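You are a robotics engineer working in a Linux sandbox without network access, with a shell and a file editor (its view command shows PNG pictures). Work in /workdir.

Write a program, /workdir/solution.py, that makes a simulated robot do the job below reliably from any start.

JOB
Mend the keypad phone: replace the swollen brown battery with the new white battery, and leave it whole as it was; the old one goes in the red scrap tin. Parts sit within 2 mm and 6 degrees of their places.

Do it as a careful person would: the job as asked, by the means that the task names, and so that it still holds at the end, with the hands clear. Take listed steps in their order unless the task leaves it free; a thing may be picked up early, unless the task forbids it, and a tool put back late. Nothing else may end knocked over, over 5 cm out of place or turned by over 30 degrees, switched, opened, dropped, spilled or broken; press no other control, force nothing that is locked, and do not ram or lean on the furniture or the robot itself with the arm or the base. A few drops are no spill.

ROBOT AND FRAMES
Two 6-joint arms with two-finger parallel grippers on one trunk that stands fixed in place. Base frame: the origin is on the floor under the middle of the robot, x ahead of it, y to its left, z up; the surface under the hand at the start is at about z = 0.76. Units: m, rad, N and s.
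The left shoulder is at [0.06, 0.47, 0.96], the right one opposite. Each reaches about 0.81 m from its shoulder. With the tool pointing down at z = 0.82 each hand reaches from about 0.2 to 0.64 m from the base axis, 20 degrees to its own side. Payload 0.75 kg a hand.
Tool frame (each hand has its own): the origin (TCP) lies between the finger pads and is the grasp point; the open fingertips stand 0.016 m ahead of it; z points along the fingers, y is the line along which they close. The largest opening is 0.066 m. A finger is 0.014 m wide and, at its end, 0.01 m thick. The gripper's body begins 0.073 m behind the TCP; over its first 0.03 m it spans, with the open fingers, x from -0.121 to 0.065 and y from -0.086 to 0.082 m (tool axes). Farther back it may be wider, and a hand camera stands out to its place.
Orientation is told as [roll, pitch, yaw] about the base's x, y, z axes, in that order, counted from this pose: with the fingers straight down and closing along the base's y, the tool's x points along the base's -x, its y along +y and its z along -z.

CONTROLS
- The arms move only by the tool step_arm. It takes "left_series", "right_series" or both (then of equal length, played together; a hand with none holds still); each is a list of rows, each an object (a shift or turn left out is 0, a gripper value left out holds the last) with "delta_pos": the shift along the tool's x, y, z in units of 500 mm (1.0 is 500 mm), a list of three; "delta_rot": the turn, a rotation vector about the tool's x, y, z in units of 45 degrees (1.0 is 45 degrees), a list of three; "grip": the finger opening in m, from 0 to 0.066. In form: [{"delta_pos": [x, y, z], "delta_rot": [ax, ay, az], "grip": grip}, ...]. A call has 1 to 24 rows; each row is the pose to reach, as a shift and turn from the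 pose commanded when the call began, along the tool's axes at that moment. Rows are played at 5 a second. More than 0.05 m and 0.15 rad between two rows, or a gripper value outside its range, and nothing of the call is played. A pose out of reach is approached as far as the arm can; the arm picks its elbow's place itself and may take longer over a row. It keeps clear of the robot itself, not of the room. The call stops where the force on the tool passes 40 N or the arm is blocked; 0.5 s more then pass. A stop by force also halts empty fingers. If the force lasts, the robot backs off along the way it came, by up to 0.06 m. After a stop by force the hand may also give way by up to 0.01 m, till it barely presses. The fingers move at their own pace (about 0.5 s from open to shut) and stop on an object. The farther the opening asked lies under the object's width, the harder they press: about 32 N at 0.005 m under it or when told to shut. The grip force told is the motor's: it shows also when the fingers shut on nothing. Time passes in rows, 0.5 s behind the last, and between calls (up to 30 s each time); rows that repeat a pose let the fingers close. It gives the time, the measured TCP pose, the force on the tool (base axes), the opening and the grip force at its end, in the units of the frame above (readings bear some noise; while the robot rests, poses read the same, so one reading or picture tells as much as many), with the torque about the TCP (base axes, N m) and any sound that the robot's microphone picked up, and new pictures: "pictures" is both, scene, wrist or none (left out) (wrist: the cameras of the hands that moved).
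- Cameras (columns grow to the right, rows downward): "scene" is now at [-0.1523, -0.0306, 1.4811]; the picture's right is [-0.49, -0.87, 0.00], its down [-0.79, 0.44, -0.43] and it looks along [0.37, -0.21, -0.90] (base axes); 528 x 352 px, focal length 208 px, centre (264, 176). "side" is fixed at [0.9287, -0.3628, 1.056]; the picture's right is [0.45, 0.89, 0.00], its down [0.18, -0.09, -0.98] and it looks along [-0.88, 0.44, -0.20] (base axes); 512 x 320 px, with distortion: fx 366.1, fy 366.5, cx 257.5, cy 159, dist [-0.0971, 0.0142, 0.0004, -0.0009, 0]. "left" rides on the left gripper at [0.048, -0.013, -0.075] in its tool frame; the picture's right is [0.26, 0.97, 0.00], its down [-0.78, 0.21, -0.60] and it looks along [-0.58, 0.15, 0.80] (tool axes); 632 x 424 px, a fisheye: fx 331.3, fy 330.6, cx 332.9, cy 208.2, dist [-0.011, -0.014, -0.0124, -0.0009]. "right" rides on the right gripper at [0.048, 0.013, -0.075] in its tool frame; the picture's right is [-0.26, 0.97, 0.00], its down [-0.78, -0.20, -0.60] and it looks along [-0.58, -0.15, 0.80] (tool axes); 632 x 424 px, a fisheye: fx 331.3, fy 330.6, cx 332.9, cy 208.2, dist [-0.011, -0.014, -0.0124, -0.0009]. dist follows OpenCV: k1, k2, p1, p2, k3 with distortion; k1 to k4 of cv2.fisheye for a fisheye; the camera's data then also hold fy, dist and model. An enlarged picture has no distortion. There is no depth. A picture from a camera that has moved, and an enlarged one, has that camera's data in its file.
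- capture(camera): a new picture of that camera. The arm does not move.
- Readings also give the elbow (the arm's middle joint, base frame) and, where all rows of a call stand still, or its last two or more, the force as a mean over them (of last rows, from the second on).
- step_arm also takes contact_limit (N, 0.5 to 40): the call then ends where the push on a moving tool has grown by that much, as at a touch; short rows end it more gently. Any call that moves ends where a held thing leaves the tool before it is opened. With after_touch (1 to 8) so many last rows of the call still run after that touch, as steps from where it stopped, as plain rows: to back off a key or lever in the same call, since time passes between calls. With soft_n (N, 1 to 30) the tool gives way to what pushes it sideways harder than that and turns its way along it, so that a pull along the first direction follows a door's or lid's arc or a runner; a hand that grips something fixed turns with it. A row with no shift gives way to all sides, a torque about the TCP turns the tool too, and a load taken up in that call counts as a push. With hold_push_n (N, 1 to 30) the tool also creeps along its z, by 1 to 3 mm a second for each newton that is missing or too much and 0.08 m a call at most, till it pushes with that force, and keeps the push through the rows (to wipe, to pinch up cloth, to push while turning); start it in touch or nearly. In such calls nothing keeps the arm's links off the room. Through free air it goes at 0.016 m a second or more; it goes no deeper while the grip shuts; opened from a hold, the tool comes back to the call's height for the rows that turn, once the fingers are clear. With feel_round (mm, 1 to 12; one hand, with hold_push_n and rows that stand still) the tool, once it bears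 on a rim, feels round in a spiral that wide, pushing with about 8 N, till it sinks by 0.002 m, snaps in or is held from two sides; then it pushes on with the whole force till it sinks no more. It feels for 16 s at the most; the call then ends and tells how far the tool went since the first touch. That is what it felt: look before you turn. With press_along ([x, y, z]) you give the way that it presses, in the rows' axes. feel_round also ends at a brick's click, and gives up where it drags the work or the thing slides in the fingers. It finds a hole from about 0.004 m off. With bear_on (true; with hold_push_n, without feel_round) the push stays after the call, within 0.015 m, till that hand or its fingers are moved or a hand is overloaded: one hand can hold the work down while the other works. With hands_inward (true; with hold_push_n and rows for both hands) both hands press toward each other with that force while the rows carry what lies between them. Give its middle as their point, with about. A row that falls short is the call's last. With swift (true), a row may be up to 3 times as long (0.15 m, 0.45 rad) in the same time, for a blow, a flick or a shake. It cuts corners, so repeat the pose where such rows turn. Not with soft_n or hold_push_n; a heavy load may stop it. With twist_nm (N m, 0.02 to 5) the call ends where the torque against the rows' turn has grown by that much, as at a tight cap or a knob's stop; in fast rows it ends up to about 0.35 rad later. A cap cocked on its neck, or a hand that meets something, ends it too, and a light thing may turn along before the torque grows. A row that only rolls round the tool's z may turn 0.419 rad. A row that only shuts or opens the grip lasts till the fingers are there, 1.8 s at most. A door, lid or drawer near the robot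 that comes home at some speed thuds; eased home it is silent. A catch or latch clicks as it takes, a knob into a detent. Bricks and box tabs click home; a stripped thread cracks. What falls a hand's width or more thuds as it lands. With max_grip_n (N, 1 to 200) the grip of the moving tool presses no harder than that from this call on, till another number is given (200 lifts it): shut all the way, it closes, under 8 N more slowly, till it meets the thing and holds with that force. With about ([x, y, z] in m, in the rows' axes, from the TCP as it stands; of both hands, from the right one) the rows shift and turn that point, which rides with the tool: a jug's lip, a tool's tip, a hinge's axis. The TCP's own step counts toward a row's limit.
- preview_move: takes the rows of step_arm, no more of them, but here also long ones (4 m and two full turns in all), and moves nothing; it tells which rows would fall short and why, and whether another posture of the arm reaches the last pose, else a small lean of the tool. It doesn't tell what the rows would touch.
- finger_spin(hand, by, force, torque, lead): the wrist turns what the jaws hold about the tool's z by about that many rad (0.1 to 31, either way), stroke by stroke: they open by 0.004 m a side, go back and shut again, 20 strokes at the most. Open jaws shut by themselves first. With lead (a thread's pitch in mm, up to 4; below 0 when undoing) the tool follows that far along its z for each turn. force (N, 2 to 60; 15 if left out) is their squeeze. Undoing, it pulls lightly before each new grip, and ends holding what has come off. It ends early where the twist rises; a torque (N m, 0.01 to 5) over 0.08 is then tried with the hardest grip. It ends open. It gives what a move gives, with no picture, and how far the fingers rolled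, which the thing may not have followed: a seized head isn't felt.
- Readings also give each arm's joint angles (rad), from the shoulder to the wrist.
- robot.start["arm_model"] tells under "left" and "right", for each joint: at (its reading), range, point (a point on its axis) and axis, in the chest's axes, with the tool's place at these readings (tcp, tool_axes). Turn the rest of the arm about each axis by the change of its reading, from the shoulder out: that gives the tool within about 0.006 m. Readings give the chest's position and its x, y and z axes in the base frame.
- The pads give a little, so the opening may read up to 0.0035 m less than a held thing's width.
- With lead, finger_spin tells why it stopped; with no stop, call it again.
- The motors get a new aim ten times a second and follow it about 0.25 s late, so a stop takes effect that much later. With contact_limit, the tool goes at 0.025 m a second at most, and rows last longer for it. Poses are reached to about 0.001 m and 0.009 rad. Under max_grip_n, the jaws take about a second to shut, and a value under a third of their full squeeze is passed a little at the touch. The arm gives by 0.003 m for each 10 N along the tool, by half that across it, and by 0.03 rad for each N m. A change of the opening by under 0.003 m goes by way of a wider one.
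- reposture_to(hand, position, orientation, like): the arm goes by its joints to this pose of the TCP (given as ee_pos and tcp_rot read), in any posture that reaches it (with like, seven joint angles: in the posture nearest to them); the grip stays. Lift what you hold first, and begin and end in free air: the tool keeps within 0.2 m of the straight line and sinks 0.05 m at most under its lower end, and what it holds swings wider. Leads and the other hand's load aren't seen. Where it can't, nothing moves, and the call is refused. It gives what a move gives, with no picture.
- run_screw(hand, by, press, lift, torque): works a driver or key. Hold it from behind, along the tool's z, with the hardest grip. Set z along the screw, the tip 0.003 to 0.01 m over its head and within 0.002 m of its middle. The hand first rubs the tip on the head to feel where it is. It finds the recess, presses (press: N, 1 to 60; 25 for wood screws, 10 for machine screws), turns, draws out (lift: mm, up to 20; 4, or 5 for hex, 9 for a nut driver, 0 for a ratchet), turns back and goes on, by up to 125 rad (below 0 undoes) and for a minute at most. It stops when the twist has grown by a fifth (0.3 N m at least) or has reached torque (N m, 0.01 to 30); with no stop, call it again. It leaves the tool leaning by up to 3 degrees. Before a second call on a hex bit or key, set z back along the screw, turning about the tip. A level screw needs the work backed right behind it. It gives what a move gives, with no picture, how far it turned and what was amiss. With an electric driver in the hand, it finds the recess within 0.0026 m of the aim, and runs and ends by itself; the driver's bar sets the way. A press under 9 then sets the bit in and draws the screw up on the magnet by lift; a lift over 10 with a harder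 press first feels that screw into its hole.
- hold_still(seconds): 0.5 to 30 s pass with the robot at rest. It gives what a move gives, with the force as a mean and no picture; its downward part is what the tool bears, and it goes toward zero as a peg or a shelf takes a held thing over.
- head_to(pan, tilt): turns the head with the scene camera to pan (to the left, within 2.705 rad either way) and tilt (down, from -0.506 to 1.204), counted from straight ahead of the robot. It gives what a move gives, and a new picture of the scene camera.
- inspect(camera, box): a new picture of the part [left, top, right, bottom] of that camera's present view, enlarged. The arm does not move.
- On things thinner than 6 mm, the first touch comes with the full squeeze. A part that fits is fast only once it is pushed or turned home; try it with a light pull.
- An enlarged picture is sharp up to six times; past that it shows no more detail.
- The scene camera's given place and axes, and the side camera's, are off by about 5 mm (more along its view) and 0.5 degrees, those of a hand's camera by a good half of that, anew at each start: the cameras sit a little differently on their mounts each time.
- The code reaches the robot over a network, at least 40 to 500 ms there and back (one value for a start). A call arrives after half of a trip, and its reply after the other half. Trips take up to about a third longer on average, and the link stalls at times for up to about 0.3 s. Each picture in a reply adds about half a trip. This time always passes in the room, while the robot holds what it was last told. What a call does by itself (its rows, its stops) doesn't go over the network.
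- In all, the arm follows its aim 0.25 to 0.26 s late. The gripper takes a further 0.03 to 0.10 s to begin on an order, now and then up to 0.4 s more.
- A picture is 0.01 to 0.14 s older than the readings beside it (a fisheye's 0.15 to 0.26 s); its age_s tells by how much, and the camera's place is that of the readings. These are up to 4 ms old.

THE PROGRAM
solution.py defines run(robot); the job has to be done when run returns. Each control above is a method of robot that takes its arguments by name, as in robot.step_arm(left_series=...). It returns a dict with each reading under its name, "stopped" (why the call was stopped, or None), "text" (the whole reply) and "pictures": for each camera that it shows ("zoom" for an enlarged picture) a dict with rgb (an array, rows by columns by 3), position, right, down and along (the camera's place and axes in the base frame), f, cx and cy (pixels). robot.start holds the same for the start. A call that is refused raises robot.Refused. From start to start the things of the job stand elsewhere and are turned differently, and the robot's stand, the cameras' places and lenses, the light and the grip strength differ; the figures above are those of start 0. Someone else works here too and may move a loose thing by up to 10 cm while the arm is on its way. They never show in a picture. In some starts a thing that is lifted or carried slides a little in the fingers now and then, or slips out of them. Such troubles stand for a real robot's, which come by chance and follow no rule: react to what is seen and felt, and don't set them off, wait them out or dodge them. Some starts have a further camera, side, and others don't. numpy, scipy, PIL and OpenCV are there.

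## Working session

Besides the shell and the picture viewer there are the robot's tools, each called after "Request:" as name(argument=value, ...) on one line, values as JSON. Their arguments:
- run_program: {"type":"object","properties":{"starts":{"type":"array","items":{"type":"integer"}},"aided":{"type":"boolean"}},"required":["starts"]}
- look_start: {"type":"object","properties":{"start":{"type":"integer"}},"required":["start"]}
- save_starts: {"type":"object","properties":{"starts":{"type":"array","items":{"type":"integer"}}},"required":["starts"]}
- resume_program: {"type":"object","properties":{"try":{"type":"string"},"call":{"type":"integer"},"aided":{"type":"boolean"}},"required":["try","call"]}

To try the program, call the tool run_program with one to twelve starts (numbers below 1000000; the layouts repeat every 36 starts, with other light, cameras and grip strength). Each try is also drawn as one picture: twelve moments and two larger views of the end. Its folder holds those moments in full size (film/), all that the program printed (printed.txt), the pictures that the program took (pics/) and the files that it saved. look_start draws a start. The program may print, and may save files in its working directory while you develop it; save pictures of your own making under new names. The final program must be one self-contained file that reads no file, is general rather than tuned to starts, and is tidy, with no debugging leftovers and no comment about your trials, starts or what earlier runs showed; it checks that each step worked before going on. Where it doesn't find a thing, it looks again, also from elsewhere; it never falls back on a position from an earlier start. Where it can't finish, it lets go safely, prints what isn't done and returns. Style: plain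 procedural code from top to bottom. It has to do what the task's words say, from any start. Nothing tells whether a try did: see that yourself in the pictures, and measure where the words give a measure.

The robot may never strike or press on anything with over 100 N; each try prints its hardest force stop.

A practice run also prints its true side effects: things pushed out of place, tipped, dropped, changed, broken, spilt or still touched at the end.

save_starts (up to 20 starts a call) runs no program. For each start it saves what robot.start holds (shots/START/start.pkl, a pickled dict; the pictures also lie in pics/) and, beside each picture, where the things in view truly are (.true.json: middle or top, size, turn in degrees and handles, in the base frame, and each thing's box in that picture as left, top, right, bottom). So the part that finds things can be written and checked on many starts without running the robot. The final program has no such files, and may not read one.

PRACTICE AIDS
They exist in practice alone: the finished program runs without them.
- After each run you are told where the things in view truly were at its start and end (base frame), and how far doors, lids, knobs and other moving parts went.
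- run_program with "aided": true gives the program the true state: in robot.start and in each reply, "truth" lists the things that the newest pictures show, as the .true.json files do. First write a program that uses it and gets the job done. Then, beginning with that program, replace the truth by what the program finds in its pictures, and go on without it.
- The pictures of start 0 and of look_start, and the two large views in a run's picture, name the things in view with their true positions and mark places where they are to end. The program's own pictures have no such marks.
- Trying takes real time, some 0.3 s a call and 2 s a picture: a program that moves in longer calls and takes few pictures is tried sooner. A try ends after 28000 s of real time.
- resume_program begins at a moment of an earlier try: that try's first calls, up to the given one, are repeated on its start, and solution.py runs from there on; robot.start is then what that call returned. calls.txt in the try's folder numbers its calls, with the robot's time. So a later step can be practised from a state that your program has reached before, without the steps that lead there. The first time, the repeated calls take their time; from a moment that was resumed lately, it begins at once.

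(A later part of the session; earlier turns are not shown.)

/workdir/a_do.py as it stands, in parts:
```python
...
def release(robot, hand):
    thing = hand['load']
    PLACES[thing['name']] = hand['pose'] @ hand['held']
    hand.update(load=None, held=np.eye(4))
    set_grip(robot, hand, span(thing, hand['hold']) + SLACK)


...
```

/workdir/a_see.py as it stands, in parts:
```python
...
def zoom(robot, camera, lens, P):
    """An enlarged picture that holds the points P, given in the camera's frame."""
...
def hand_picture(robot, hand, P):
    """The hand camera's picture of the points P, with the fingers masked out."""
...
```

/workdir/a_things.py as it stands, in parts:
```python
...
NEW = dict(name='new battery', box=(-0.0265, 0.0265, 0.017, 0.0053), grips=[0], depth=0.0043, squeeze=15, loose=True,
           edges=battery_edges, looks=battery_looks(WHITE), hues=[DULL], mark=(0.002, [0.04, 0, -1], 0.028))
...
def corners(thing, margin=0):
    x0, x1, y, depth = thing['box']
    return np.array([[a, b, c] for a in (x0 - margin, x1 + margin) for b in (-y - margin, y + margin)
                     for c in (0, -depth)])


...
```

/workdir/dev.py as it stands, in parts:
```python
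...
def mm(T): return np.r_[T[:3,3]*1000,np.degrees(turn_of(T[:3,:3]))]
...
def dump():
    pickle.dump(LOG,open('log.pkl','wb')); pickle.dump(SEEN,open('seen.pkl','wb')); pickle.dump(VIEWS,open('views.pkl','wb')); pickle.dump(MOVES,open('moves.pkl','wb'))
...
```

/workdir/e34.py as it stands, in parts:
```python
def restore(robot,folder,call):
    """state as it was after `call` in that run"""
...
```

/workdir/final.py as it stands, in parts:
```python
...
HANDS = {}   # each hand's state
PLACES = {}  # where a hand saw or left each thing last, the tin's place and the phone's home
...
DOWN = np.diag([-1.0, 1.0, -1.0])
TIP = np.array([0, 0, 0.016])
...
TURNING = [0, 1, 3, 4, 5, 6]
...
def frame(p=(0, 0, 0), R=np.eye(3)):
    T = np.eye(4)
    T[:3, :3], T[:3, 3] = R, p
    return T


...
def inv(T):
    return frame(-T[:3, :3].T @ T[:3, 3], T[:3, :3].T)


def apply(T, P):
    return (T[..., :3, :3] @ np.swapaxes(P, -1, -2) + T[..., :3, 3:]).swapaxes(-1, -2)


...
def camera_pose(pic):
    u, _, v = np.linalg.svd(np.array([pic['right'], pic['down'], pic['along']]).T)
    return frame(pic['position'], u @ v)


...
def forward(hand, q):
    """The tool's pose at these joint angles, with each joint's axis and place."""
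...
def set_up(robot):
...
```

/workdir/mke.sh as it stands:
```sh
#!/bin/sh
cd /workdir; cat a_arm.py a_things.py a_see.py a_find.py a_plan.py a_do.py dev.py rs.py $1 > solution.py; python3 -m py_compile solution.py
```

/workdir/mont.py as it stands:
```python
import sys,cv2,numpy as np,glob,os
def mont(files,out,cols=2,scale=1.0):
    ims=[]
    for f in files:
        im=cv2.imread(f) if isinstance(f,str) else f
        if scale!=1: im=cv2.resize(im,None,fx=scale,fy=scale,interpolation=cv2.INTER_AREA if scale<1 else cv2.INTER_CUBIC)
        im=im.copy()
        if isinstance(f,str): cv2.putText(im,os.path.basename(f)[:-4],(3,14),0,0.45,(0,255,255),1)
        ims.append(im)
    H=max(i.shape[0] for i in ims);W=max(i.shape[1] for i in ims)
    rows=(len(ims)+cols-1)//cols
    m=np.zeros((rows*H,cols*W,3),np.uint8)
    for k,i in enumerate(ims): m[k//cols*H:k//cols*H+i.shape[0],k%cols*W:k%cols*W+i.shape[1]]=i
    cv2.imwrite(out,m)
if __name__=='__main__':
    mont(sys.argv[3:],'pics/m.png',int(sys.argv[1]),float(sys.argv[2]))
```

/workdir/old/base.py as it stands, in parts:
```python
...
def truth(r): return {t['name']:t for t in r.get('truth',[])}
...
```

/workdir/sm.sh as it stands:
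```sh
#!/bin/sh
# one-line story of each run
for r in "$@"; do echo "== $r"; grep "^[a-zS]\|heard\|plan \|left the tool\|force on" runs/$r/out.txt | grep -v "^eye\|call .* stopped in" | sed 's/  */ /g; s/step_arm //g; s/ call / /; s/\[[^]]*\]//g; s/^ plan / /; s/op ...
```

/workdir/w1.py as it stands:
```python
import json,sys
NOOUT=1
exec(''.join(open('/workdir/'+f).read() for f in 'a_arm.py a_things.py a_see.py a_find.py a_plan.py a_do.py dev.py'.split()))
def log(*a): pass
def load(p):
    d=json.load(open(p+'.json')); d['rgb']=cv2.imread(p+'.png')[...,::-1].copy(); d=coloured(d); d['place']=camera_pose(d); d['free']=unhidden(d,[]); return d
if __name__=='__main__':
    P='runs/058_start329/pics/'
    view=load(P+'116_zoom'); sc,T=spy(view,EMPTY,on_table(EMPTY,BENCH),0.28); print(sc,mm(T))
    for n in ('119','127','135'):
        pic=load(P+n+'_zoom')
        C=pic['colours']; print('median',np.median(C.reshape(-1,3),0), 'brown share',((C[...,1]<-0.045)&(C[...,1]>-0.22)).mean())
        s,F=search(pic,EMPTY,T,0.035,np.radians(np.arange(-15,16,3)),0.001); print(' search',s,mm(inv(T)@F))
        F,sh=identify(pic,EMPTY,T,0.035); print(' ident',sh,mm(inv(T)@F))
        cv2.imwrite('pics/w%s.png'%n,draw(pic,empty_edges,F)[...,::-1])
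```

Request:
run_program(starts=[348,349,350,351,352,353,354,355,356,357,358,359], aided=true)

```text
start 348: the program ran to its end; ended at 723 s after 315 calls; force stops 0; side effects: none; picture: runs/069_start348/film.png
truly, at the start (base frame, m): black keypad phone middle [0.396, 0.056, 0.768], turned -94.0 degrees; new white battery middle [0.515, 0.035, 0.763], turned 139.0 degrees; teal battery cover middle [0.377, 0.057, 0.772], turned -94.0 degrees; tin top [0.428, -0.085, 0.764], turned -69.0 degrees; battery rest middle [0.409, 0.168, 0.766], turned -106.0 degrees; red scrap tin middle [0.428, -0.085, 0.774], turned -69.0 degrees; charging board middle [0.65, 0.09, 0.763], turned -86.0 degrees
truly, at the end (base frame, m): black keypad phone middle [0.394, 0.053, 0.768], turned -94.0 degrees; new white battery middle [0.374, 0.054, 0.77], turned -94.0 degrees; teal battery cover middle [0.376, 0.054, 0.772], turned -94.0 degrees; swollen brown battery middle [0.43, -0.082, 0.767], turned 16.0 degrees; tin top [0.434, -0.083, 0.764], turned -70.0 degrees; battery rest middle [0.409, 0.168, 0.766], turned -106.0 degrees; red scrap tin middle [0.434, -0.083, 0.774], turned -70.0 degrees; red opened phone middle [0.635, 0.42, 0.764], turned -90.0 degrees
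truly, parts that move: power bank button slides from 0 (shut) to 2 (open) mm: -0 at the start, -0 to -0 on the way, -0 at the end; charger power button slides from 0 (shut) to 2 (open) mm: -0 at the start, -0 to -0 on the way, -0 at the end; charger lid turns from 0 (shut) to 105 (open) degrees: -0 at the start, -0 to -0 on the way, -0 at the end; hot plate dial turns from -50 (shut) to 50 (open) degrees: -50 at the start, -50 to -50 on the way, -50 at the end; soldering iron power button slides from 0 (shut) to 2 (open) mm: -0 at the start, -0 to -0 on the way, -0 at the end
Setback: the left arm stopped short: stopped in row 20 (left hand): the held thing left the tool; the commanded pose is now the measured one
The phone is mended.

start 349: the program ran to its end; ended at 577 s after 267 calls; force stops 0; side effects: none; picture: runs/069_start349/film.png
truly, at the start (base frame, m): black keypad phone middle [0.448, 0.003, 0.768], turned -133.0 degrees; new white battery middle [0.529, 0.103, 0.763], turned -133.0 degrees; teal battery cover middle [0.435, 0.015, 0.772], turned -133.0 degrees; tin top [0.438, -0.165, 0.764], turned 129.0 degrees; red scrap tin middle [0.438, -0.165, 0.774], turned 129.0 degrees; battery rest middle [0.54, -0.084, 0.766], turned -131.0 degrees; soldering iron power button middle [0.573, -0.382, 0.796], slid to -0.0 (shut 0.0, open 0.002); power bank button middle [0.614, -0.325, 0.779], slid to -0.0 (shut 0.0, open 0.002); charging board middle [0.665, -0.184, 0.763], turned -131.0 degrees
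truly, at the end (base frame, m): black keypad phone middle [0.455, 0.005, 0.768], turned -132.0 degrees; new white battery middle [0.44, 0.019, 0.77], turned -132.0 degrees; teal battery cover middle [0.441, 0.017, 0.772], turned -132.0 degrees; swollen brown battery middle [0.443, -0.16, 0.767], turned -141.0 degrees; tin top [0.438, -0.165, 0.764], turned 129.0 degrees; red scrap tin middle [0.438, -0.165, 0.774], turned 129.0 degrees; soldering iron power button middle [0.573, -0.382, 0.796], slid to -0.0 (shut 0.0, open 0.002); cordless soldering iron middle [0.62, -0.43, 0.786], turned -45.0 degrees; power bank button middle [0.614, -0.325, 0.779], slid to -0.0 (shut 0.0, open 0.002); soldering iron rest middle [0.607, -0.416, 0.774], turned -45.0 degrees; battery rest middle [0.54, -0.084, 0.766], turned -131.0 degrees; wireless power bank middle [0.689, -0.364, 0.769], turned -135.0 degrees
truly, parts that move: soldering iron power button slides from 0 (shut) to 2 (open) mm: -0 at the start, -0 to -0 on the way, -0 at the end; power bank button slides from 0 (shut) to 2 (open) mm: -0 at the start, -0 to -0 on the way, -0 at the end; hot plate dial turns from -50 (shut) to 50 (open) degrees: -50 at the start, -50 to -50 on the way, -50 at the end; charger power button slides from 0 (shut) to 2 (open) mm: -0 at the start, -0 to -0 on the way, -0 at the end; charger lid turns from 0 (shut) to 105 (open) degrees: -0 at the start, -0 to -0 on the way, -0 at the end
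Setback: the new battery is not where it was
The phone is mended.

start 350: the program ran to its end; ended at 731 s after 194 calls; force stops 0; side effects: none; picture: runs/069_start350/film.png
truly, at the start (base frame, m): black keypad phone middle [0.49, -0.049, 0.768], turned -83.0 degrees; new white battery middle [0.302, 0.05, 0.771], turned -95.0 degrees; teal battery cover middle [0.471, -0.051, 0.772], turned -83.0 degrees; tin top [0.312, -0.099, 0.764], turned 27.0 degrees; battery rest middle [0.334, 0.063, 0.766], turned -73.0 degrees; red scrap tin middle [0.312, -0.099, 0.774], turned 27.0 degrees; charging board middle [0.6, 0.04, 0.763], turned -86.0 degrees; soldering iron power button middle [0.675, -0.165, 0.796], slid to -0.0 (shut 0.0, open 0.002); power bank button middle [0.664, -0.095, 0.779], slid to -0.0 (shut 0.0, open 0.002); red opened phone middle [0.585, 0.37, 0.764], turned -90.0 degrees; cordless soldering iron middle [0.743, -0.165, 0.786], turned 0.0 degrees
truly, at the end (base frame, m): black keypad phone middle [0.454, -0.019, 0.768], turned -16.0 degrees; new white battery middle [0.449, -0.038, 0.77], turned -16.0 degrees; teal battery cover middle [0.581, -0.126, 0.764], turned 8.0 degrees; swollen brown battery middle [0.312, -0.097, 0.767], turned -62.0 degrees; tin top [0.312, -0.098, 0.764], turned 27.0 degrees; red scrap tin middle [0.312, -0.098, 0.774], turned 27.0 degrees; red opened phone middle [0.585, 0.37, 0.764], turned -90.0 degrees; battery rest middle [0.334, 0.063, 0.766], turned -73.0 degrees
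truly, parts that move: soldering iron power button slides from 0 (shut) to 2 (open) mm: -0 at the start, -0 to -0 on the way, -0 at the end; power bank button slides from 0 (shut) to 2 (open) mm: -0 at the start, -0 to -0 on the way, -0 at the end; charger lid turns from 0 (shut) to 105 (open) degrees: -0 at the start, -0 to -0 on the way, -0 at the end; hot plate dial turns from -50 (shut) to 50 (open) degrees: -50 at the start, -50 to -50 on the way, -50 at the end; charger power button slides from 0 (shut) to 2 (open) mm: -0 at the start, -0 to -0 on the way, -0 at the end
Setback: the cover is too far off for the right arm
Setback: the cover is out of reach
Setback: the cover is out of reach
Setback: the cover is out of reach
Setback: the cover is out of reach
Setback: the cover is out of reach
Setback: the cover is out of reach
Setback: the cover is out of reach
Setback: the cover is out of reach
Setback: the cover is out of reach
Setback: the cover is out of reach
Setback: the cover is out of reach
Setback: the cover is out of reach
Setback: the cover is out of reach
Setback: the cover is out of reach
Setback: the cover is out of reach
Setback: the cover is out of reach
Setback: the cover is out of reach
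Setback: the cover is out of reach
Setback: the cover is out of reach
Setback: the cover is out of reach
Setback: the cover is out of reach
Setback: the cover is out of reach
Setback: the cover is out of reach
Not done: leaving the phone closed and in its place, making sure that the old battery is still in the tin

start 351: the program ran to its end; ended at 550 s after 242 calls; force stops 0; side effects: none; picture: runs/069_start351/film.png
truly, at the start (base frame, m): black keypad phone middle [0.452, -0.047, 0.768], turned -91.0 degrees; new white battery middle [0.331, -0.16, 0.763], turned -81.0 degrees; teal battery cover middle [0.434, -0.047, 0.772], turned -91.0 degrees; tin top [0.477, -0.161, 0.764], turned -61.0 degrees; battery rest middle [0.313, 0.052, 0.766], turned -100.0 degrees; red scrap tin middle [0.477, -0.161, 0.774], turned -61.0 degrees; soldering iron power button middle [0.675, -0.215, 0.796], slid to -0.0 (shut 0.0, open 0.002); cordless soldering iron middle [0.742, -0.215, 0.786], turned 0.0 degrees; power bank button middle [0.664, -0.145, 0.779], slid to -0.0 (shut 0.0, open 0.002); charging board middle [0.6, -0.01, 0.763], turned -86.0 degrees; soldering iron rest middle [0.724, -0.215, 0.774], turned 0.0 degrees; red opened phone middle [0.585, 0.32, 0.764], turned -90.0 degrees
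truly, at the end (base frame, m): black keypad phone middle [0.45, -0.048, 0.768], turned -87.0 degrees; new white battery middle [0.43, -0.048, 0.77], turned -87.0 degrees; teal battery cover middle [0.431, -0.049, 0.772], turned -87.0 degrees; swollen brown battery middle [0.469, -0.165, 0.767], turned 27.0 degrees; tin top [0.475, -0.162, 0.764], turned -61.0 degrees; red scrap tin middle [0.475, -0.162, 0.774], turned -61.0 degrees; red opened phone middle [0.585, 0.32, 0.764], turned -90.0 degrees; battery rest middle [0.313, 0.052, 0.766], turned -100.0 degrees; soldering iron power button middle [0.675, -0.215, 0.796], slid to -0.0 (shut 0.0, open 0.002)
truly, parts that move: soldering iron power button slides from 0 (shut) to 2 (open) mm: -0 at the start, -0 to -0 on the way, -0 at the end; power bank button slides from 0 (shut) to 2 (open) mm: -0 at the start, -0 to -0 on the way, -0 at the end; charger power button slides from 0 (shut) to 2 (open) mm: -0 at the start, -0 to -0 on the way, -0 at the end; charger lid turns from 0 (shut) to 105 (open) degrees: -0 at the start, -0 to -0 on the way, -0 at the end; hot plate dial turns from -50 (shut) to 50 (open) degrees: -50 at the start, -50 to -50 on the way, -50 at the end
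The phone is mended.

start 352: the program ran to its end; ended at 644 s after 300 calls; force stops 0; side effects: none; picture: runs/069_start352/film.png
truly, at the start (base frame, m): black keypad phone middle [0.402, -0.028, 0.768], turned -77.0 degrees; new white battery middle [0.405, 0.074, 0.765], turned 115.0 degrees; teal battery cover middle [0.384, -0.032, 0.772], turned -77.0 degrees; tin top [0.336, -0.135, 0.764], turned -97.0 degrees; red scrap tin middle [0.336, -0.135, 0.774], turned -97.0 degrees; battery rest middle [0.348, 0.111, 0.766], turned -91.0 degrees; soldering iron power button middle [0.675, -0.165, 0.796], slid to -0.0 (shut 0.0, open 0.002); power bank button middle [0.664, -0.095, 0.779], slid to -0.0 (shut 0.0, open 0.002); charging board middle [0.6, 0.04, 0.763], turned -86.0 degrees; cordless soldering iron middle [0.742, -0.165, 0.786], turned 0.0 degrees; soldering iron rest middle [0.724, -0.165, 0.774], turned 0.0 degrees; wireless power bank middle [0.745, -0.07, 0.769], turned -90.0 degrees
truly, at the end (base frame, m): black keypad phone middle [0.406, -0.026, 0.768], turned -77.0 degrees; new white battery middle [0.387, -0.031, 0.77], turned -77.0 degrees; teal battery cover middle [0.388, -0.03, 0.772], turned -77.0 degrees; swollen brown battery middle [0.338, -0.134, 0.767], turned -165.0 degrees; tin top [0.337, -0.134, 0.764], turned -97.0 degrees; red scrap tin middle [0.337, -0.134, 0.774], turned -97.0 degrees; battery rest middle [0.348, 0.111, 0.766], turned -91.0 degrees; red opened phone middle [0.585, 0.37, 0.764], turned -90.0 degrees
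truly, parts that move: soldering iron power button slides from 0 (shut) to 2 (open) mm: -0 at the start, -0 to -0 on the way, -0 at the end; power bank button slides from 0 (shut) to 2 (open) mm: -0 at the start, -0 to -0 on the way, -0 at the end; charger lid turns from 0 (shut) to 105 (open) degrees: -0 at the start, -0 to -0 on the way, -0 at the end; hot plate dial turns from -50 (shut) to 50 (open) degrees: -50 at the start, -50 to -50 on the way, -50 at the end; charger power button slides from 0 (shut) to 2 (open) mm: -0 at the start, -0 to -0 on the way, -0 at the end
The phone is mended.

start 353: the program ran to its end; ended at 507 s after 217 calls; force stops 0; side effects: none; picture: runs/069_start353/film.png
truly, at the start (base frame, m): black keypad phone middle [0.455, -0.065, 0.768], turned -54.0 degrees; new white battery middle [0.293, 0.034, 0.763], turned -165.0 degrees; teal battery cover middle [0.44, -0.076, 0.772], turned -54.0 degrees; tin top [0.441, -0.195, 0.764], turned -95.0 degrees; red scrap tin middle [0.441, -0.195, 0.774], turned -95.0 degrees; battery rest middle [0.394, 0.057, 0.766], turned -89.0 degrees; soldering iron power button middle [0.675, -0.215, 0.796], slid to -0.0 (shut 0.0, open 0.002); power bank button middle [0.664, -0.145, 0.779], slid to -0.0 (shut 0.0, open 0.002); charging board middle [0.6, -0.01, 0.763], turned -86.0 degrees; cordless soldering iron middle [0.743, -0.215, 0.786], turned 0.0 degrees; soldering iron rest middle [0.724, -0.215, 0.774], turned 0.0 degrees
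truly, at the end (base frame, m): black keypad phone middle [0.448, -0.065, 0.768], turned -51.0 degrees; new white battery middle [0.433, -0.078, 0.77], turned -50.0 degrees; teal battery cover middle [0.434, -0.077, 0.772], turned -51.0 degrees; swollen brown battery middle [0.447, -0.198, 0.767], turned -4.0 degrees; tin top [0.448, -0.194, 0.764], turned -94.0 degrees; red scrap tin middle [0.448, -0.194, 0.774], turned -94.0 degrees; red opened phone middle [0.585, 0.32, 0.764], turned -90.0 degrees; battery rest middle [0.394, 0.057, 0.766], turned -89.0 degrees; soldering iron power button middle [0.675, -0.215, 0.796], slid to -0.0 (shut 0.0, open 0.002)
truly, parts that move: soldering iron power button slides from 0 (shut) to 2 (open) mm: -0 at the start, -0 to -0 on the way, -0 at the end; power bank button slides from 0 (shut) to 2 (open) mm: -0 at the start, -0 to -0 on the way, -0 at the end; charger lid turns from 0 (shut) to 105 (open) degrees: -0 at the start, -0 to -0 on the way, -0 at the end; hot plate dial turns from -50 (shut) to 50 (open) degrees: -50 at the start, -50 to -50 on the way, -50 at the end; charger power button slides from 0 (shut) to 2 (open) mm: -0 at the start, -0 to -0 on the way, -0 at the end
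The phone is mended.

start 354: the program ran to its end; ended at 544 s after 230 calls; force stops 0; side effects: none; picture: runs/069_start354/film.png
truly, at the start (base frame, m): black keypad phone middle [0.338, -0.027, 0.768], turned -74.0 degrees; new white battery middle [0.385, 0.128, 0.765], turned 164.0 degrees; teal battery cover middle [0.32, -0.032, 0.772], turned -74.0 degrees; tin top [0.352, -0.137, 0.764], turned -88.0 degrees; battery rest middle [0.445, 0.131, 0.766], turned -112.0 degrees; charging board middle [0.6, 0.04, 0.763], turned -86.0 degrees; red scrap tin middle [0.352, -0.137, 0.774], turned -88.0 degrees; red opened phone middle [0.585, 0.37, 0.764], turned -90.0 degrees; hot plate dial middle [0.735, 0.222, 0.788], turned to -50.0 degrees (shut -50.0, open 50.0); charger power button middle [0.727, 0.018, 0.785], slid to -0.0 (shut 0.0, open 0.002); power bank button middle [0.664, -0.095, 0.779], slid to -0.0 (shut 0.0, open 0.002); hot plate power button middle [0.743, 0.348, 0.791], slid to -0.0 (shut 0.0, open 0.002); battery charger middle [0.775, 0.05, 0.774], turned -90.0 degrees; charger lid middle [0.787, 0.051, 0.793], turned to -0.0 degrees (shut 0.0, open 105.0)
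truly, at the end (base frame, m): black keypad phone middle [0.337, -0.027, 0.768], turned -78.0 degrees; new white battery middle [0.317, -0.032, 0.77], turned -78.0 degrees; teal battery cover middle [0.319, -0.031, 0.772], turned -78.0 degrees; swollen brown battery middle [0.356, -0.14, 0.767], turned 2.0 degrees; tin top [0.357, -0.135, 0.764], turned -88.0 degrees; red scrap tin middle [0.357, -0.135, 0.774], turned -88.0 degrees; battery rest middle [0.445, 0.131, 0.766], turned -112.0 degrees; red opened phone middle [0.585, 0.37, 0.764], turned -90.0 degrees
truly, parts that move: hot plate dial turns from -50 (shut) to 50 (open) degrees: -50 at the start, -50 to -50 on the way, -50 at the end; charger power button slides from 0 (shut) to 2 (open) mm: -0 at the start, -0 to -0 on the way, -0 at the end; power bank button slides from 0 (shut) to 2 (open) mm: -0 at the start, -0 to -0 on the way, -0 at the end; hot plate power button slides from 0 (shut) to 2 (open) mm: -0 at the start, -0 to -0 on the way, -0 at the end; charger lid turns from 0 (shut) to 105 (open) degrees: -0 at the start, -0 to -0 on the way, -0 at the end; soldering iron power button slides from 0 (shut) to 2 (open) mm: -0 at the start, -0 to -0 on the way, -0 at the end
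The phone is mended.

start 355: the program ran to its end; ended at 619 s after 254 calls; force stops 0; side effects: none; picture: runs/069_start355/film.png
truly, at the start (base frame, m): black keypad phone middle [0.412, -0.07, 0.768], turned -83.0 degrees; new white battery middle [0.503, 0.062, 0.769], turned 47.0 degrees; teal battery cover middle [0.394, -0.072, 0.772], turned -83.0 degrees; tin top [0.491, -0.186, 0.764], turned -80.0 degrees; battery rest middle [0.474, 0.09, 0.766], turned -59.0 degrees; red scrap tin middle [0.491, -0.186, 0.774], turned -80.0 degrees; charging board middle [0.65, -0.01, 0.763], turned -86.0 degrees; red opened phone middle [0.635, 0.32, 0.764], turned -90.0 degrees
truly, at the end (base frame, m): black keypad phone middle [0.411, -0.066, 0.768], turned -82.0 degrees; new white battery middle [0.391, -0.069, 0.77], turned -81.0 degrees; teal battery cover middle [0.392, -0.069, 0.772], turned -82.0 degrees; swollen brown battery middle [0.482, -0.186, 0.767], turned 178.0 degrees; tin top [0.491, -0.185, 0.764], turned -80.0 degrees; red scrap tin middle [0.491, -0.185, 0.774], turned -80.0 degrees; battery rest middle [0.474, 0.09, 0.766], turned -59.0 degrees; red opened phone middle [0.635, 0.32, 0.764], turned -90.0 degrees
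truly, parts that move: power bank button slides from 0 (shut) to 2 (open) mm: -0 at the start, -0 to -0 on the way, -0 at the end; charger power button slides from 0 (shut) to 2 (open) mm: -0 at the start, -0 to -0 on the way, -0 at the end; charger lid turns from 0 (shut) to 105 (open) degrees: -0 at the start, -0 to -0 on the way, -0 at the end; hot plate dial turns from -50 (shut) to 50 (open) degrees: -50 at the start, -50 to -50 on the way, -50 at the end; hot plate power button slides from 0 (shut) to 2 (open) mm: -0 at the start, -0 to -0 on the way, -0 at the end
Setback: the right arm stopped short: stopped in row 13 (right hand): the held thing left the tool; the commanded pose is now the measured one
Setback: the new battery lies otherwise than it seemed
The phone is mended.

start 356: the program ran to its end; ended at 330 s after 156 calls; force stops 0; side effects: none; picture: runs/069_start356/film.png
truly, at the start (base frame, m): black keypad phone middle [0.344, -0.014, 0.768], turned -135.0 degrees; new white battery middle [0.362, 0.187, 0.763], turned -36.0 degrees; teal battery cover middle [0.331, 0.0, 0.772], turned -135.0 degrees; tin top [0.481, -0.088, 0.764], turned -91.0 degrees; red scrap tin middle [0.481, -0.088, 0.774], turned -91.0 degrees; battery rest middle [0.488, 0.031, 0.766], turned -58.0 degrees; charging board middle [0.6, 0.04, 0.763], turned -86.0 degrees; soldering iron power button middle [0.675, -0.165, 0.796], slid to -0.0 (shut 0.0, open 0.002); power bank button middle [0.664, -0.095, 0.779], slid to -0.0 (shut 0.0, open 0.002); red opened phone middle [0.585, 0.37, 0.764], turned -90.0 degrees
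truly, at the end (base frame, m): black keypad phone middle [0.342, -0.013, 0.768], turned -135.0 degrees; new white battery middle [0.329, 0.001, 0.77], turned -135.0 degrees; teal battery cover middle [0.329, 0.0, 0.772], turned -135.0 degrees; swollen brown battery middle [0.487, -0.084, 0.767], turned 179.0 degrees; tin top [0.482, -0.088, 0.764], turned -91.0 degrees; red opened phone middle [0.585, 0.37, 0.764], turned -90.0 degrees; red scrap tin middle [0.482, -0.088, 0.774], turned -91.0 degrees; battery rest middle [0.488, 0.031, 0.766], turned -58.0 degrees
truly, parts that move: soldering iron power button slides from 0 (shut) to 2 (open) mm: -0 at the start, -0 to -0 on the way, -0 at the end; power bank button slides from 0 (shut) to 2 (open) mm: -0 at the start, -0 to -0 on the way, -0 at the end; charger power button slides from 0 (shut) to 2 (open) mm: -0 at the start, -0 to -0 on the way, -0 at the end; charger lid turns from 0 (shut) to 105 (open) degrees: -0 at the start, -0 to -0 on the way, -0 at the end; hot plate dial turns from -50 (shut) to 50 (open) degrees: -50 at the start, -50 to -50 on the way, -50 at the end; hot plate power button slides from 0 (shut) to 2 (open) mm: -0 at the start, -0 to -0 on the way, -0 at the end
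The phone is mended.

start 357: the program ran to its end; ended at 1635 s after 515 calls; force stops 0; side effects: kp battery on the floor; picture: runs/069_start357/film.png
truly, at the start (base frame, m): black keypad phone middle [0.463, -0.058, 0.768], turned -140.0 degrees; new white battery middle [0.492, 0.078, 0.763], turned 145.0 degrees; teal battery cover middle [0.451, -0.044, 0.772], turned -140.0 degrees; tin top [0.407, -0.167, 0.764], turned -115.0 degrees; battery rest middle [0.569, 0.027, 0.766], turned -110.0 degrees; red scrap tin middle [0.407, -0.167, 0.774], turned -115.0 degrees; soldering iron power button middle [0.573, -0.382, 0.796], slid to -0.0 (shut 0.0, open 0.002)
truly, at the end (base frame, m): black keypad phone middle [0.427, -0.013, 0.768], turned 178.0 degrees; new white battery middle [0.949, 0.1, 0.003], turned -153.0 degrees; teal battery cover middle [0.335, -0.04, 0.764], turned -160.0 degrees; swollen brown battery middle [0.407, -0.164, 0.767], turned 177.0 degrees; tin top [0.407, -0.167, 0.764], turned -115.0 degrees; red scrap tin middle [0.407, -0.167, 0.774], turned -115.0 degrees; soldering iron power button middle [0.573, -0.382, 0.796], slid to -0.0 (shut 0.0, open 0.002); cordless soldering iron middle [0.621, -0.429, 0.786], turned -45.0 degrees; power bank button middle [0.615, -0.324, 0.779], slid to -0.0 (shut 0.0, open 0.002); soldering iron rest middle [0.607, -0.416, 0.774], turned -45.0 degrees; wireless power bank middle [0.69, -0.364, 0.769], turned -135.0 degrees
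truly, parts that move: soldering iron power button slides from 0 (shut) to 2 (open) mm: -0 at the start, -0 to -0 on the way, -0 at the end; power bank button slides from 0 (shut) to 2 (open) mm: -0 at the start, -0 to -0 on the way, -0 at the end; charger lid turns from 0 (shut) to 105 (open) degrees: -0 at the start, -0 to -0 on the way, -0 at the end; hot plate dial turns from -50 (shut) to 50 (open) degrees: -50 at the start, -50 to -50 on the way, -50 at the end
Setback: the new battery is not where it was
Setback: the new battery is not where it was
Setback: the new battery is not where it was
Setback: the new battery is not where it was
Setback: the new battery is not where it was
Setback: the new battery is not where it was
Setback: the new battery is not where it was
Setback: the new battery is not where it was
Setback: the new battery is not where it was
Setback: the new battery is not where it was
Setback: the new battery is not where it was
Setback: the new battery is not where it was
Setback: the new battery is not where it was
Setback: the new battery is not where it was
Setback: the new battery is not where it was
Setback: the new battery is not where it was
Setback: the new battery is not where it was
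Setback: the new battery is not where it was
Setback: the new battery is not where it was
Setback: the new battery is not where it was
Setback: the new battery is not where it was
Setback: the new battery is not where it was
Setback: the new battery is not where it was
Not done: fitting the new battery, leaving the phone closed and in its place, making sure that the old battery is still in the tin

start 358: the program ran to its end; ended at 525 s after 221 calls; force stops 0; side effects: none; picture: runs/069_start358/film.png
truly, at the start (base frame, m): black keypad phone middle [0.346, -0.012, 0.768], turned -66.0 degrees; new white battery middle [0.331, 0.125, 0.763], turned 146.0 degrees; teal battery cover middle [0.329, -0.019, 0.772], turned -66.0 degrees; tin top [0.393, -0.142, 0.764], turned -99.0 degrees; red scrap tin middle [0.393, -0.142, 0.774], turned -99.0 degrees; battery rest middle [0.476, 0.038, 0.766], turned -86.0 degrees; soldering iron power button middle [0.675, -0.165, 0.796], slid to -0.0 (shut 0.0, open 0.002)
truly, at the end (base frame, m): black keypad phone middle [0.346, -0.013, 0.768], turned -64.0 degrees; new white battery middle [0.328, -0.021, 0.77], turned -64.0 degrees; teal battery cover middle [0.329, -0.021, 0.772], turned -64.0 degrees; swollen brown battery middle [0.396, -0.142, 0.767], turned -32.0 degrees; tin top [0.396, -0.142, 0.764], turned -99.0 degrees; red scrap tin middle [0.396, -0.142, 0.774], turned -99.0 degrees; red opened phone middle [0.585, 0.37, 0.764], turned -90.0 degrees; battery rest middle [0.476, 0.038, 0.766], turned -86.0 degrees
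truly, parts that move: soldering iron power button slides from 0 (shut) to 2 (open) mm: -0 at the start, -0 to -0 on the way, -0 at the end; power bank button slides from 0 (shut) to 2 (open) mm: -0 at the start, -0 to -0 on the way, -0 at the end; charger power button slides from 0 (shut) to 2 (open) mm: -0 at the start, -0 to -0 on the way, -0 at the end; charger lid turns from 0 (shut) to 105 (open) degrees: -0 at the start, -0 to -0 on the way, -0 at the end; hot plate dial turns from -50 (shut) to 50 (open) degrees: -50 at the start, -50 to -50 on the way, -50 at the end
The phone is mended.

start 359: the program ran to its end; ended at 609 s after 265 calls; force stops 0; side effects: none; picture: runs/069_start359/film.png
truly, at the start (base frame, m): black keypad phone middle [0.447, 0.02, 0.768], turned -92.0 degrees; new white battery middle [0.341, 0.126, 0.77], turned 143.0 degrees; teal battery cover middle [0.429, 0.021, 0.772], turned -92.0 degrees; tin top [0.454, -0.107, 0.764], turned -94.0 degrees; battery rest middle [0.377, 0.137, 0.766], turned -80.0 degrees; red scrap tin middle [0.454, -0.107, 0.774], turned -94.0 degrees; charging board middle [0.6, 0.04, 0.763], turned -86.0 degrees; red opened phone middle [0.585, 0.37, 0.764], turned -90.0 degrees; power bank button middle [0.664, -0.095, 0.779], slid to -0.0 (shut 0.0, open 0.002); soldering iron power button middle [0.675, -0.165, 0.796], slid to -0.0 (shut 0.0, open 0.002); hot plate dial middle [0.735, 0.222, 0.788], turned to -50.0 degrees (shut -50.0, open 50.0); charger power button middle [0.727, 0.018, 0.785], slid to -0.0 (shut 0.0, open 0.002); cordless soldering iron middle [0.743, -0.165, 0.786], turned 0.0 degrees; hot plate power button middle [0.743, 0.348, 0.791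], slid to -0.0 (shut 0.0, open 0.002)
truly, at the end (base frame, m): black keypad phone middle [0.449, 0.018, 0.768], turned -89.0 degrees; new white battery middle [0.429, 0.019, 0.77], turned -89.0 degrees; teal battery cover middle [0.431, 0.018, 0.772], turned -89.0 degrees; swollen brown battery middle [0.456, -0.103, 0.767], turned 176.0 degrees; tin top [0.455, -0.107, 0.764], turned -94.0 degrees; battery rest middle [0.377, 0.137, 0.766], turned -80.0 degrees; red opened phone middle [0.585, 0.37, 0.764], turned -90.0 degrees; red scrap tin middle [0.455, -0.107, 0.774], turned -94.0 degrees
truly, parts that move: power bank button slides from 0 (shut) to 2 (open) mm: -0 at the start, -0 to -0 on the way, -0 at the end; soldering iron power button slides from 0 (shut) to 2 (open) mm: -0 at the start, -0 to -0 on the way, -0 at the end; hot plate dial turns from -50 (shut) to 50 (open) degrees: -50 at the start, -50 to -50 on the way, -50 at the end; charger power button slides from 0 (shut) to 2 (open) mm: -0 at the start, -0 to -0 on the way, -0 at the end; hot plate power button slides from 0 (shut) to 2 (open) mm: -0 at the start, -0 to -0 on the way, -0 at the end; charger lid turns from 0 (shut) to 105 (open) degrees: -0 at the start, -0 to -0 on the way, -0 at the end
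The phone is mended.
```

```bash
cd /workdir; ./sm.sh 069_start350 069_start357 | cut -c1-1100; echo; grep -E "truth teal|plan cover|worker|SETBACK|^[a-z_]+ call" runs/069_start350/out.txt | head -24 | cut -c1-150; echo; grep -E "truth new|plan new|SETBACK|^fit|BATT|close|lag|call .* step_arm" runs/069_start357/out.txt | sed -n 1,70p | cut -c1-150 | tail -46
```

```text
== 069_start350
OPEN 0; opening 100 shift 0.626 ;OPEN 23; opening 0.358 shift 100; 47 pop;OPEN 58;SCRAP 63; old stop 2.067 Rn-0.30  direct 1.77 Rn-0.15;SCRAP 83;FIT 88; new stop 0.891 Ln-0.00  direct 0.24 Rn-0.30;FIT 127;CLOSE 136; cover stop 2.287 RF+0.30  direct 1.38 RF+0.30;SETBACK the cover is too far off for the Rarm;CLOSE 145; cover stop 50.0;SETBACK the cover is out of reach;CLOSE 150; cover stop 50.0;SETBACK the cover is out of reach;CLOSE 152; cover stop 50.0;SETBACK the cover is out of reach;CLOSE 154; cover stop 50.0;SETBACK the cover is out of reach;CLOSE 156; cover stop 50.0;SETBACK the cover is out of reach;CLOSE 158; cover stop 50.0;SETBACK the cover is out of reach;CLOSE 160; cover stop 50.0;SETBACK the cover is out of reach;CLOSE 162; cover stop 50.0;SETBACK the cover is out of reach;CLOSE 164; cover stop 50.0;SETBACK the cover is out of reach;CLOSE 166; cover stop 50.0;SETBACK the cover is out of reach;CLOSE 168; cover stop 50.0;SETBACK the cover is out of reach;CLOSE 170; cover stop 50.0;SETBACK the cover is out of reach;CLOSE 172; cover stop 50.0;SETBACK the cover is out of reach
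== 069_start357
OPEN 0; opening 100 shift 1.19 ;OPEN 23; opening 0.359 shift 100; 48 pop;OPEN 61;SCRAP 66; old stop 2.294 Rn+0.45  direct 1.97 Rn+0.30;SCRAP 86;FIT 91; new stop 1.116 LE-0.30 ; 109 thud, thud;FIT 109; new stop 1.092 LE-0.30 ;SETBACK the new is not where it was;FIT 126; new stop 1.266 LE-0.15 ;SETBACK the new is not where it was;FIT 143; new stop 1.581 LE+0.30 ;SETBACK the new is not where it was;FIT 160; new stop 1.773 LE-0.45 ;SETBACK the new is not where it was;FIT 177; new stop 1.612 LE-0.00 ;SETBACK the new is not where it was;FIT 194; new stop 1.656 LE-0.00 ;SETBACK the new is not where it was;FIT 212; new stop 1.915 RE-0.45 ;SETBACK the new is not where it was;FIT 230; new stop 1.923 RE+0.45 ;SETBACK the new is not where it was;FIT 247; new stop 2.136 RE+0.45 ;SETBACK the new is not where it was;FIT 264; new stop 2.248 RE-0.45 ;SETBACK the new is not where it was;FIT 281; new stop 1.997 Ln-0.30 ;SETBACK the new is not where it was;FIT 298; new stop 2.267 LE+0.30 ;SETBACK the new is not where it was;FIT 316; new stop 2.527 RE-0.45 ;SETBACK the new is not where it was;FIT 334; ne

open_phone call 0
      truth teal battery cover [0.471, -0.051, 0.772] 7.0 0
open_phone call 23
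      truth teal battery cover [0.452, -0.041, 0.772] 73.0 0
   worker right F+0.45 holder [-18.2   31.53 -29.  ] spot [ 530.  -150.    97.5]
open_phone call 58
      truth teal battery cover [0.528, -0.143, 0.764] 98.0 0
scrap_old_battery call 63
      truth teal battery cover [0.528, -0.143, 0.764] 98.0 0
scrap_old_battery call 83
      truth teal battery cover [0.528, -0.143, 0.764] 98.0 0
fit_new_battery call 88
      truth teal battery cover [0.528, -0.143, 0.764] 98.0 0
fit_new_battery call 127
      truth teal battery cover [0.528, -0.143, 0.764] 98.0 0
close_phone call 136
      truth teal battery cover [0.528, -0.143, 0.764] 98.0 0
   plan cover stop 2.287 right F+0.30 [ 455.   -165.     97.03] direct 1.38 right F+0.30
SETBACK the cover is too far off for the right arm
close_phone call 145
      truth teal battery cover [0.581, -0.126, 0.764] 98.0 0
   plan cover stop 50.0
SETBACK the cover is out of reach
close_phone call 150

      truth new white battery [0.492, 0.078, 0.763] -125.0 0
fit_new_battery call 91
      truth new white battery [0.492, 0.078, 0.763] -125.0 0
   plan new battery stop 1.116 left E-0.30 [ 440.   105.  -148.5]
   seen 25 call 95 BATT 0.932 d [ 0.05  0.25 -1.62 -3.47 -0.84  0.36]
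   seen 26 call 97 BATT 0.959 d [ 0.13  0.95 -0.23 -0.06 -0.24 -0.13]
   close left 0.028 [ 1.48  0.15  1.63  0.09 -0.21  0.08]
   seen 27 call 99 BATT 0.966 d [-0.15  1.23 -0.35  0.05 -0.1   0.15]
   close left 0.014 [-2.79  1.31 -0.3   0.38  0.29 -0.3 ]
   seen 28 call 101 BATT 0.932 d [ 0.1   0.18 -0.31 -0.1   0.07 -0.18]
   close left 0 [ 0.47  1.73 -0.46  0.12  0.01  0.21]
   seen 29 call 104 BATT 0.786 d [ 0.14  1.07  0.39  0.32  0.18 -0.04]
   seen 30 call 104 BATT 0.786 d [ 0.14  1.07  0.39  0.33  0.17 -0.03]
   lag 0.008 4.72 [-2.6, 1.6, 1.1]
   lag 0.014 9.062 [1.6, -1.5, 6.2]
   call 109 step_arm heard: thud, thud
fit_new_battery call 109
      truth new white battery [0.949, 0.1, 0.003] -63.0 0
      truth new white battery [0.949, 0.1, 0.003] -63.0 0
   plan new battery stop 1.092 left E-0.30 [ 440.  105. -135.]
   seen 31 call 126 BATT 0.503 d [-5.53 -1.67  1.17  1.51 -2.61 -3.83]
   seen 32 call 126 BATT 0.547 d [ 24.63  -1.08 -17.54  -0.76 -17.86   1.06]
   seen 33 call 126 BATT 0.354 d [ -3.4   -0.02  -4.15  -7.04 -27.36 173.1 ]
SETBACK the new battery is not where it was
fit_new_battery call 126
      truth new white battery [0.949, 0.1, 0.003] -63.0 0
      truth new white battery [0.949, 0.1, 0.003] -63.0 0
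   plan new battery stop 1.266 left E-0.15 [470.   105.   -72.36]
   seen 34 call 143 BATT 0.49 d [  -7.23   -1.19   -1.5   -12.39   11.74 -175.3 ]
   seen 35 call 143 BATT 0.471 d [  0.47  -4.12  -0.57 -17.56  -1.64  -2.01]
   seen 36 call 143 BATT 0.545 d [-16.65  -0.27 -10.08   4.66  13.09 177.65]
SETBACK the new battery is not where it was
fit_new_battery call 143
      truth new white battery [0.949, 0.1, 0.003] -63.0 0
      truth new white battery [0.949, 0.1, 0.003] -63.0 0
   plan new battery stop 1.581 left E+0.30 [ 440.   105.  -157.5]
   seen 37 call 160 BATT 0.436 d [ 1.57  0.01  1.08 -0.07 14.82 -4.48]
   seen 38 call 160 BATT 0.423 d [ 4.39  0.71 -6.45 18.04 -2.21  0.69]
   seen 39 call 160 BATT 0.496 d [ 2.   -0.51 -1.64  0.97 -1.94 -5.34]
SETBACK the new battery is not where it was
fit_new_battery call 160
      truth new white battery [0.949, 0.1, 0.003] -63.0 0
      truth new white battery [0.949, 0.1, 0.003] -63.0 0
   plan new battery stop 1.773 left E-0.45 [500. 105. -90.]
   seen 40 call 177 BATT 0.565 d [ -0.08   3.16  -6.71  -0.45 -14.51 176.79]
   seen 41 call 177 BATT 0.317 d [-1.72  2.01 -2.39 -7.62 -0.84  8.57]
```

```bash
cd /workdir; python3 - <<'EOF'
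from w1 import *
G=pickle.load(open('runs/069_start357/log.pkl','rb'))
class R: start=G[0][2]
set_up(R); h=HANDS['left']
for c in range(100,113):
    n,k,o,st=G[c]
    if n=='step_arm':
        rows=k.get('left_series',[]); P=forward(h,np.array(o['left_joint angles'])[TURNING])[0]
        print(c,n,o['clock'],len(rows),rows[-1].get('grip'),{a:b for a,b in k.items() if 'series' not in a},'open',o['left_opening'],'gf',o['left_gripper_force'],o['left_contact_force'],mm(P@frame(TIP,DOWN)),o.get('heard'),o['stopped'])
    else: print(c,n,[ (t['centre'],t['yaw'],t['tilt']) for t in o.get('truth',[]) if 'white' in t['name']])
print(mm(G[106][3]['left']['held']@frame(R=DOWN)),mm(G[106][3]['left']['hold']),G[106][3]['left']['offset'][:3,3])
EOF
R=runs/069_start357; python3 mont.py 3 0.7 $R/seen025.jpg $R/seen028.jpg $R/seen029.jpg
```

```text
100 step_arm 236.8 6 0.063 {} open 0.063 gf 0.0 [-3.0, 2.4, -0.5] [491.89  90.38 759.97  -5.18 -12.77 -35.26] None None
101 inspect [([0.492, 0.078, 0.763], 145.0, 0)]
102 step_arm 239.0 3 0.040999999999999995 {'max_grip_n': 15} open 0.0521 gf 12.8 [5.8, -4.7, 0.1] [491.88  89.11 760.17  -5.51 -12.88 -35.28] None None
103 step_arm 241.7 10 None {} open 0.0521 gf 13.2 [3.0, -2.5, -1.7] [492.7   88.85 778.79  -5.39 -12.87 -35.4 ] None None
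104 inspect [([0.493, 0.078, 0.78], 145.0, 0)]
105 step_arm 245.7 10 None {} open 0.0521 gf 12.6 [-2.2, 1.3, -1.3] [423.96 114.72 790.81  -8.5  -15.86 -58.15] None None
106 step_arm 249.0 13 None {} open 0.0521 gf 12.4 [-2.6, 1.6, 1.1] [424.17 114.6  758.17  -8.6  -16.31 -58.04] None None
107 step_arm 250.8 6 None {} open 0.0521 gf 12.8 [1.6, -1.5, 6.2] [428.08 112.25 756.57  -8.54 -17.23 -58.12] None None
108 step_arm 252.3 4 None {} open 0.0521 gf 12.1 [-0.5, -1.2, -0.5] [427.8  112.11 756.49  -8.32 -17.28 -58.49] None None
109 step_arm 253.8 3 0.063 {} open 0.0636 gf 0.0 [3.0, -2.7, -0.4] [428.22 111.3  756.8   -8.45 -17.51 -58.57] thud, thud None
110 step_arm 256.0 8 None {} open 0.0636 gf 0.1 [-3.0, 3.0, -2.2] [413.73 131.63 824.86  -8.36 -17.43 -58.8 ] None None
111 step_arm 259.3 13 0.066 {} open 0.0662 gf 0.2 [-2.1, 0.0, -1.2] [299.57 358.63 963.41  -0.23  -0.25  -0.48] None None
112 reposture_to [([0.949, 0.1, 0.003], -153.0, 0)]
[-1.8  -0.14 13.82 13.1  13.38 89.35] [  -0.     -4.73   13.05 -118.03  118.03   17.84] [-0.02  0.01 -0.  ]
```

View /workdir/pics/m.png

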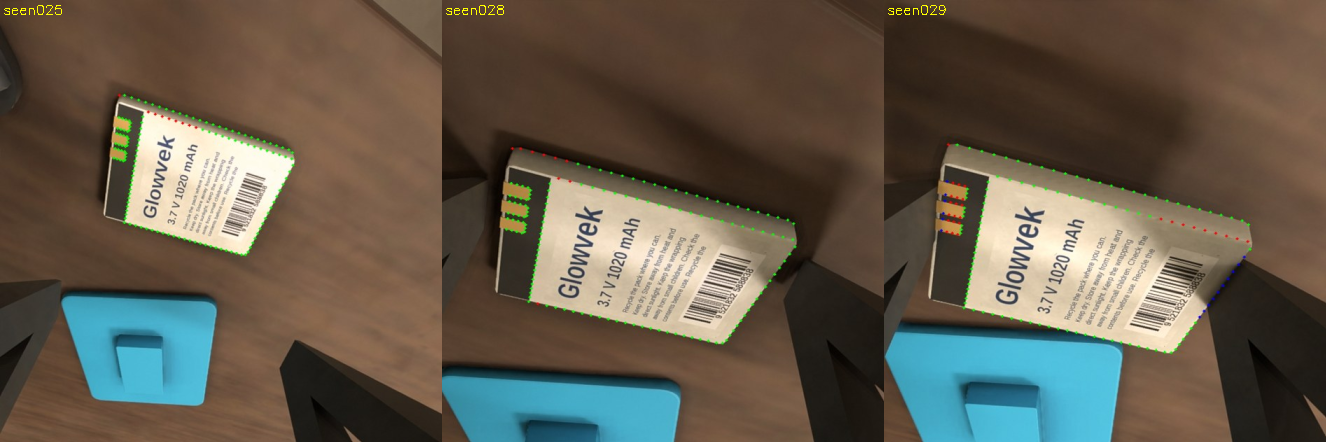

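```bash
cd /workdir; cat > e39.py <<'EOF'
def run(robot):
    rec,old,S=restore(robot,'069_start357',108); h=HANDS['left']
    try:
        log(robot.start['text'][:400])
        pic=hand_picture(rec,h,apply(h['pose']@h['held'],corners(NEW,0.015))); cv2.imwrite('a.png',pic['rgb'][...,::-1])
        log([t for t in rec.truth.values() if 'white' in t['name']])
        r=rec.capture(camera='side') if 'side' in old[0][2]['pictures'] else None
        if r:
            lens=r['pictures']['side']; pic=zoom(rec,'side',lens,apply(inv(camera_pose(lens))@h['pose']@h['held'],corners(NEW,0.03))); cv2.imwrite('b.png',pic['rgb'][...,::-1])
        release(rec,h)
        pic=hand_picture(rec,h,apply(PLACES['new battery'],corners(NEW,0.03))); cv2.imwrite('c.png',pic['rgb'][...,::-1])
        log([t for t in rec.truth.values() if 'white' in t['name']])
    finally: dump()
EOF
./mke.sh e39.py; sed -n 105,111p runs/069_start357/calls.txt; ls runs/069_start357/film
```

```text
105 245.7 s step_arm
106 249.0 s step_arm
107 250.8 s step_arm
108 252.3 s step_arm
109 253.8 s step_arm
110 256.0 s step_arm
111 259.3 s step_arm
00_0s.png
01_110s.png
02_261s.png
03_519s.png
04_675s.png
05_844s.png
06_1038s.png
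07_1158s.png
08_1280s.png
09_1397s.png
10_1520s.png
11_1635s.png
```

Request:
resume_program(try="069_start357", call=108, aided=true)

```text
start 357: the program crashed; ended at 253 s after 3 calls; force stops 0; side effects: kp battery is still touched; picture: runs/070_start357/film.png
truly, at the start (base frame, m): black keypad phone middle [0.463, -0.058, 0.768], turned -140.0 degrees; new white battery middle [0.492, 0.078, 0.763], turned 145.0 degrees; teal battery cover middle [0.451, -0.044, 0.772], turned -140.0 degrees; tin top [0.407, -0.167, 0.764], turned -115.0 degrees; battery rest middle [0.569, 0.027, 0.766], turned -110.0 degrees; red scrap tin middle [0.407, -0.167, 0.774], turned -115.0 degrees; soldering iron power button middle [0.573, -0.382, 0.796], slid to -0.0 (shut 0.0, open 0.002)
truly, at the end (base frame, m): black keypad phone middle [0.428, -0.013, 0.768], turned 177.0 degrees; new white battery middle [0.427, 0.102, 0.76], turned 122.0 degrees; teal battery cover middle [0.334, -0.039, 0.764], turned -160.0 degrees; swollen brown battery middle [0.408, -0.163, 0.767], turned 177.0 degrees; tin top [0.407, -0.167, 0.764], turned -116.0 degrees; battery rest middle [0.569, 0.027, 0.766], turned -110.0 degrees; red scrap tin middle [0.407, -0.167, 0.774], turned -116.0 degrees; soldering iron power button middle [0.573, -0.382, 0.796], slid to -0.0 (shut 0.0, open 0.002); cordless soldering iron middle [0.621, -0.429, 0.786], turned -45.0 degrees; power bank button middle [0.615, -0.324, 0.779], slid to -0.0 (shut 0.0, open 0.002); soldering iron rest middle [0.607, -0.416, 0.774], turned -45.0 degrees; charging board middle [0.665, -0.184, 0.763], turned -131.0 degrees; wireless power bank middle [0.69, -0.364, 0.769],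 turned -135.0 degrees
truly, parts that move: soldering iron power button slides from 0 (shut) to 2 (open) mm: -0 at the start, -0 to -0 on the way, -0 at the end; charger lid turns from 0 (shut) to 105 (open) degrees: -0 at the start, -0 to -0 on the way, -0 at the end; hot plate dial turns from -50 (shut) to 50 (open) degrees: -50 at the start, -50 to -50 on the way, -50 at the end; power bank button slides from 0 (shut) to 2 (open) mm: -0 at the start, -0 to -0 on the way, -0 at the end
Traceback (most recent call last):
  File "solution.py", line 1567, in run
    release(rec,h)
    ~~~~~~~^^^^^^^
  File "solution.py", line 1191, in release
    PLACES[thing['name']] = hand['pose'] @ hand['held']
           ~~~~~^^^^^^^^
TypeError: 'NoneType' object is not subscriptable
```

```bash
cd /workdir; R=$(ls -d runs/07*_start357 | tail -1); cat $R/out.txt | cut -c1-250; python3 mont.py 3 0.7 $R/[abc].png
```

```text
clock: 250.2
left_ee_pos: [0.4238, 0.1182, 0.7704]
left_tcp_rot: [0.017, -0.324, -1.028]
left_contact_force: [2.9, -2.5, -1.1]
left_mean force: [2.08, -2.5, 0.38]
left_ft_torque: [0.04, 0.07, 0.0]
left_opening: 0.0523
left_gripper_force: 12.2
left_joint angles: [0.738, 0.637, 0.0, 1.689, 0.152, 0.504, -0.408]
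left_elbow: [0.2253, 0.3196, 1.1699]
right_ee_pos: [0.3001, -0.3605, 0.9794]
right_tcp_ro
[{'name': 'new white battery', 'centre': [0.427, 0.102, 0.76], 'size': [0.034, 0.053, 0.006], 'yaw': 122.0, 'tilt': 14, 'foot_top_z': [0.752, 0.769]}]
```

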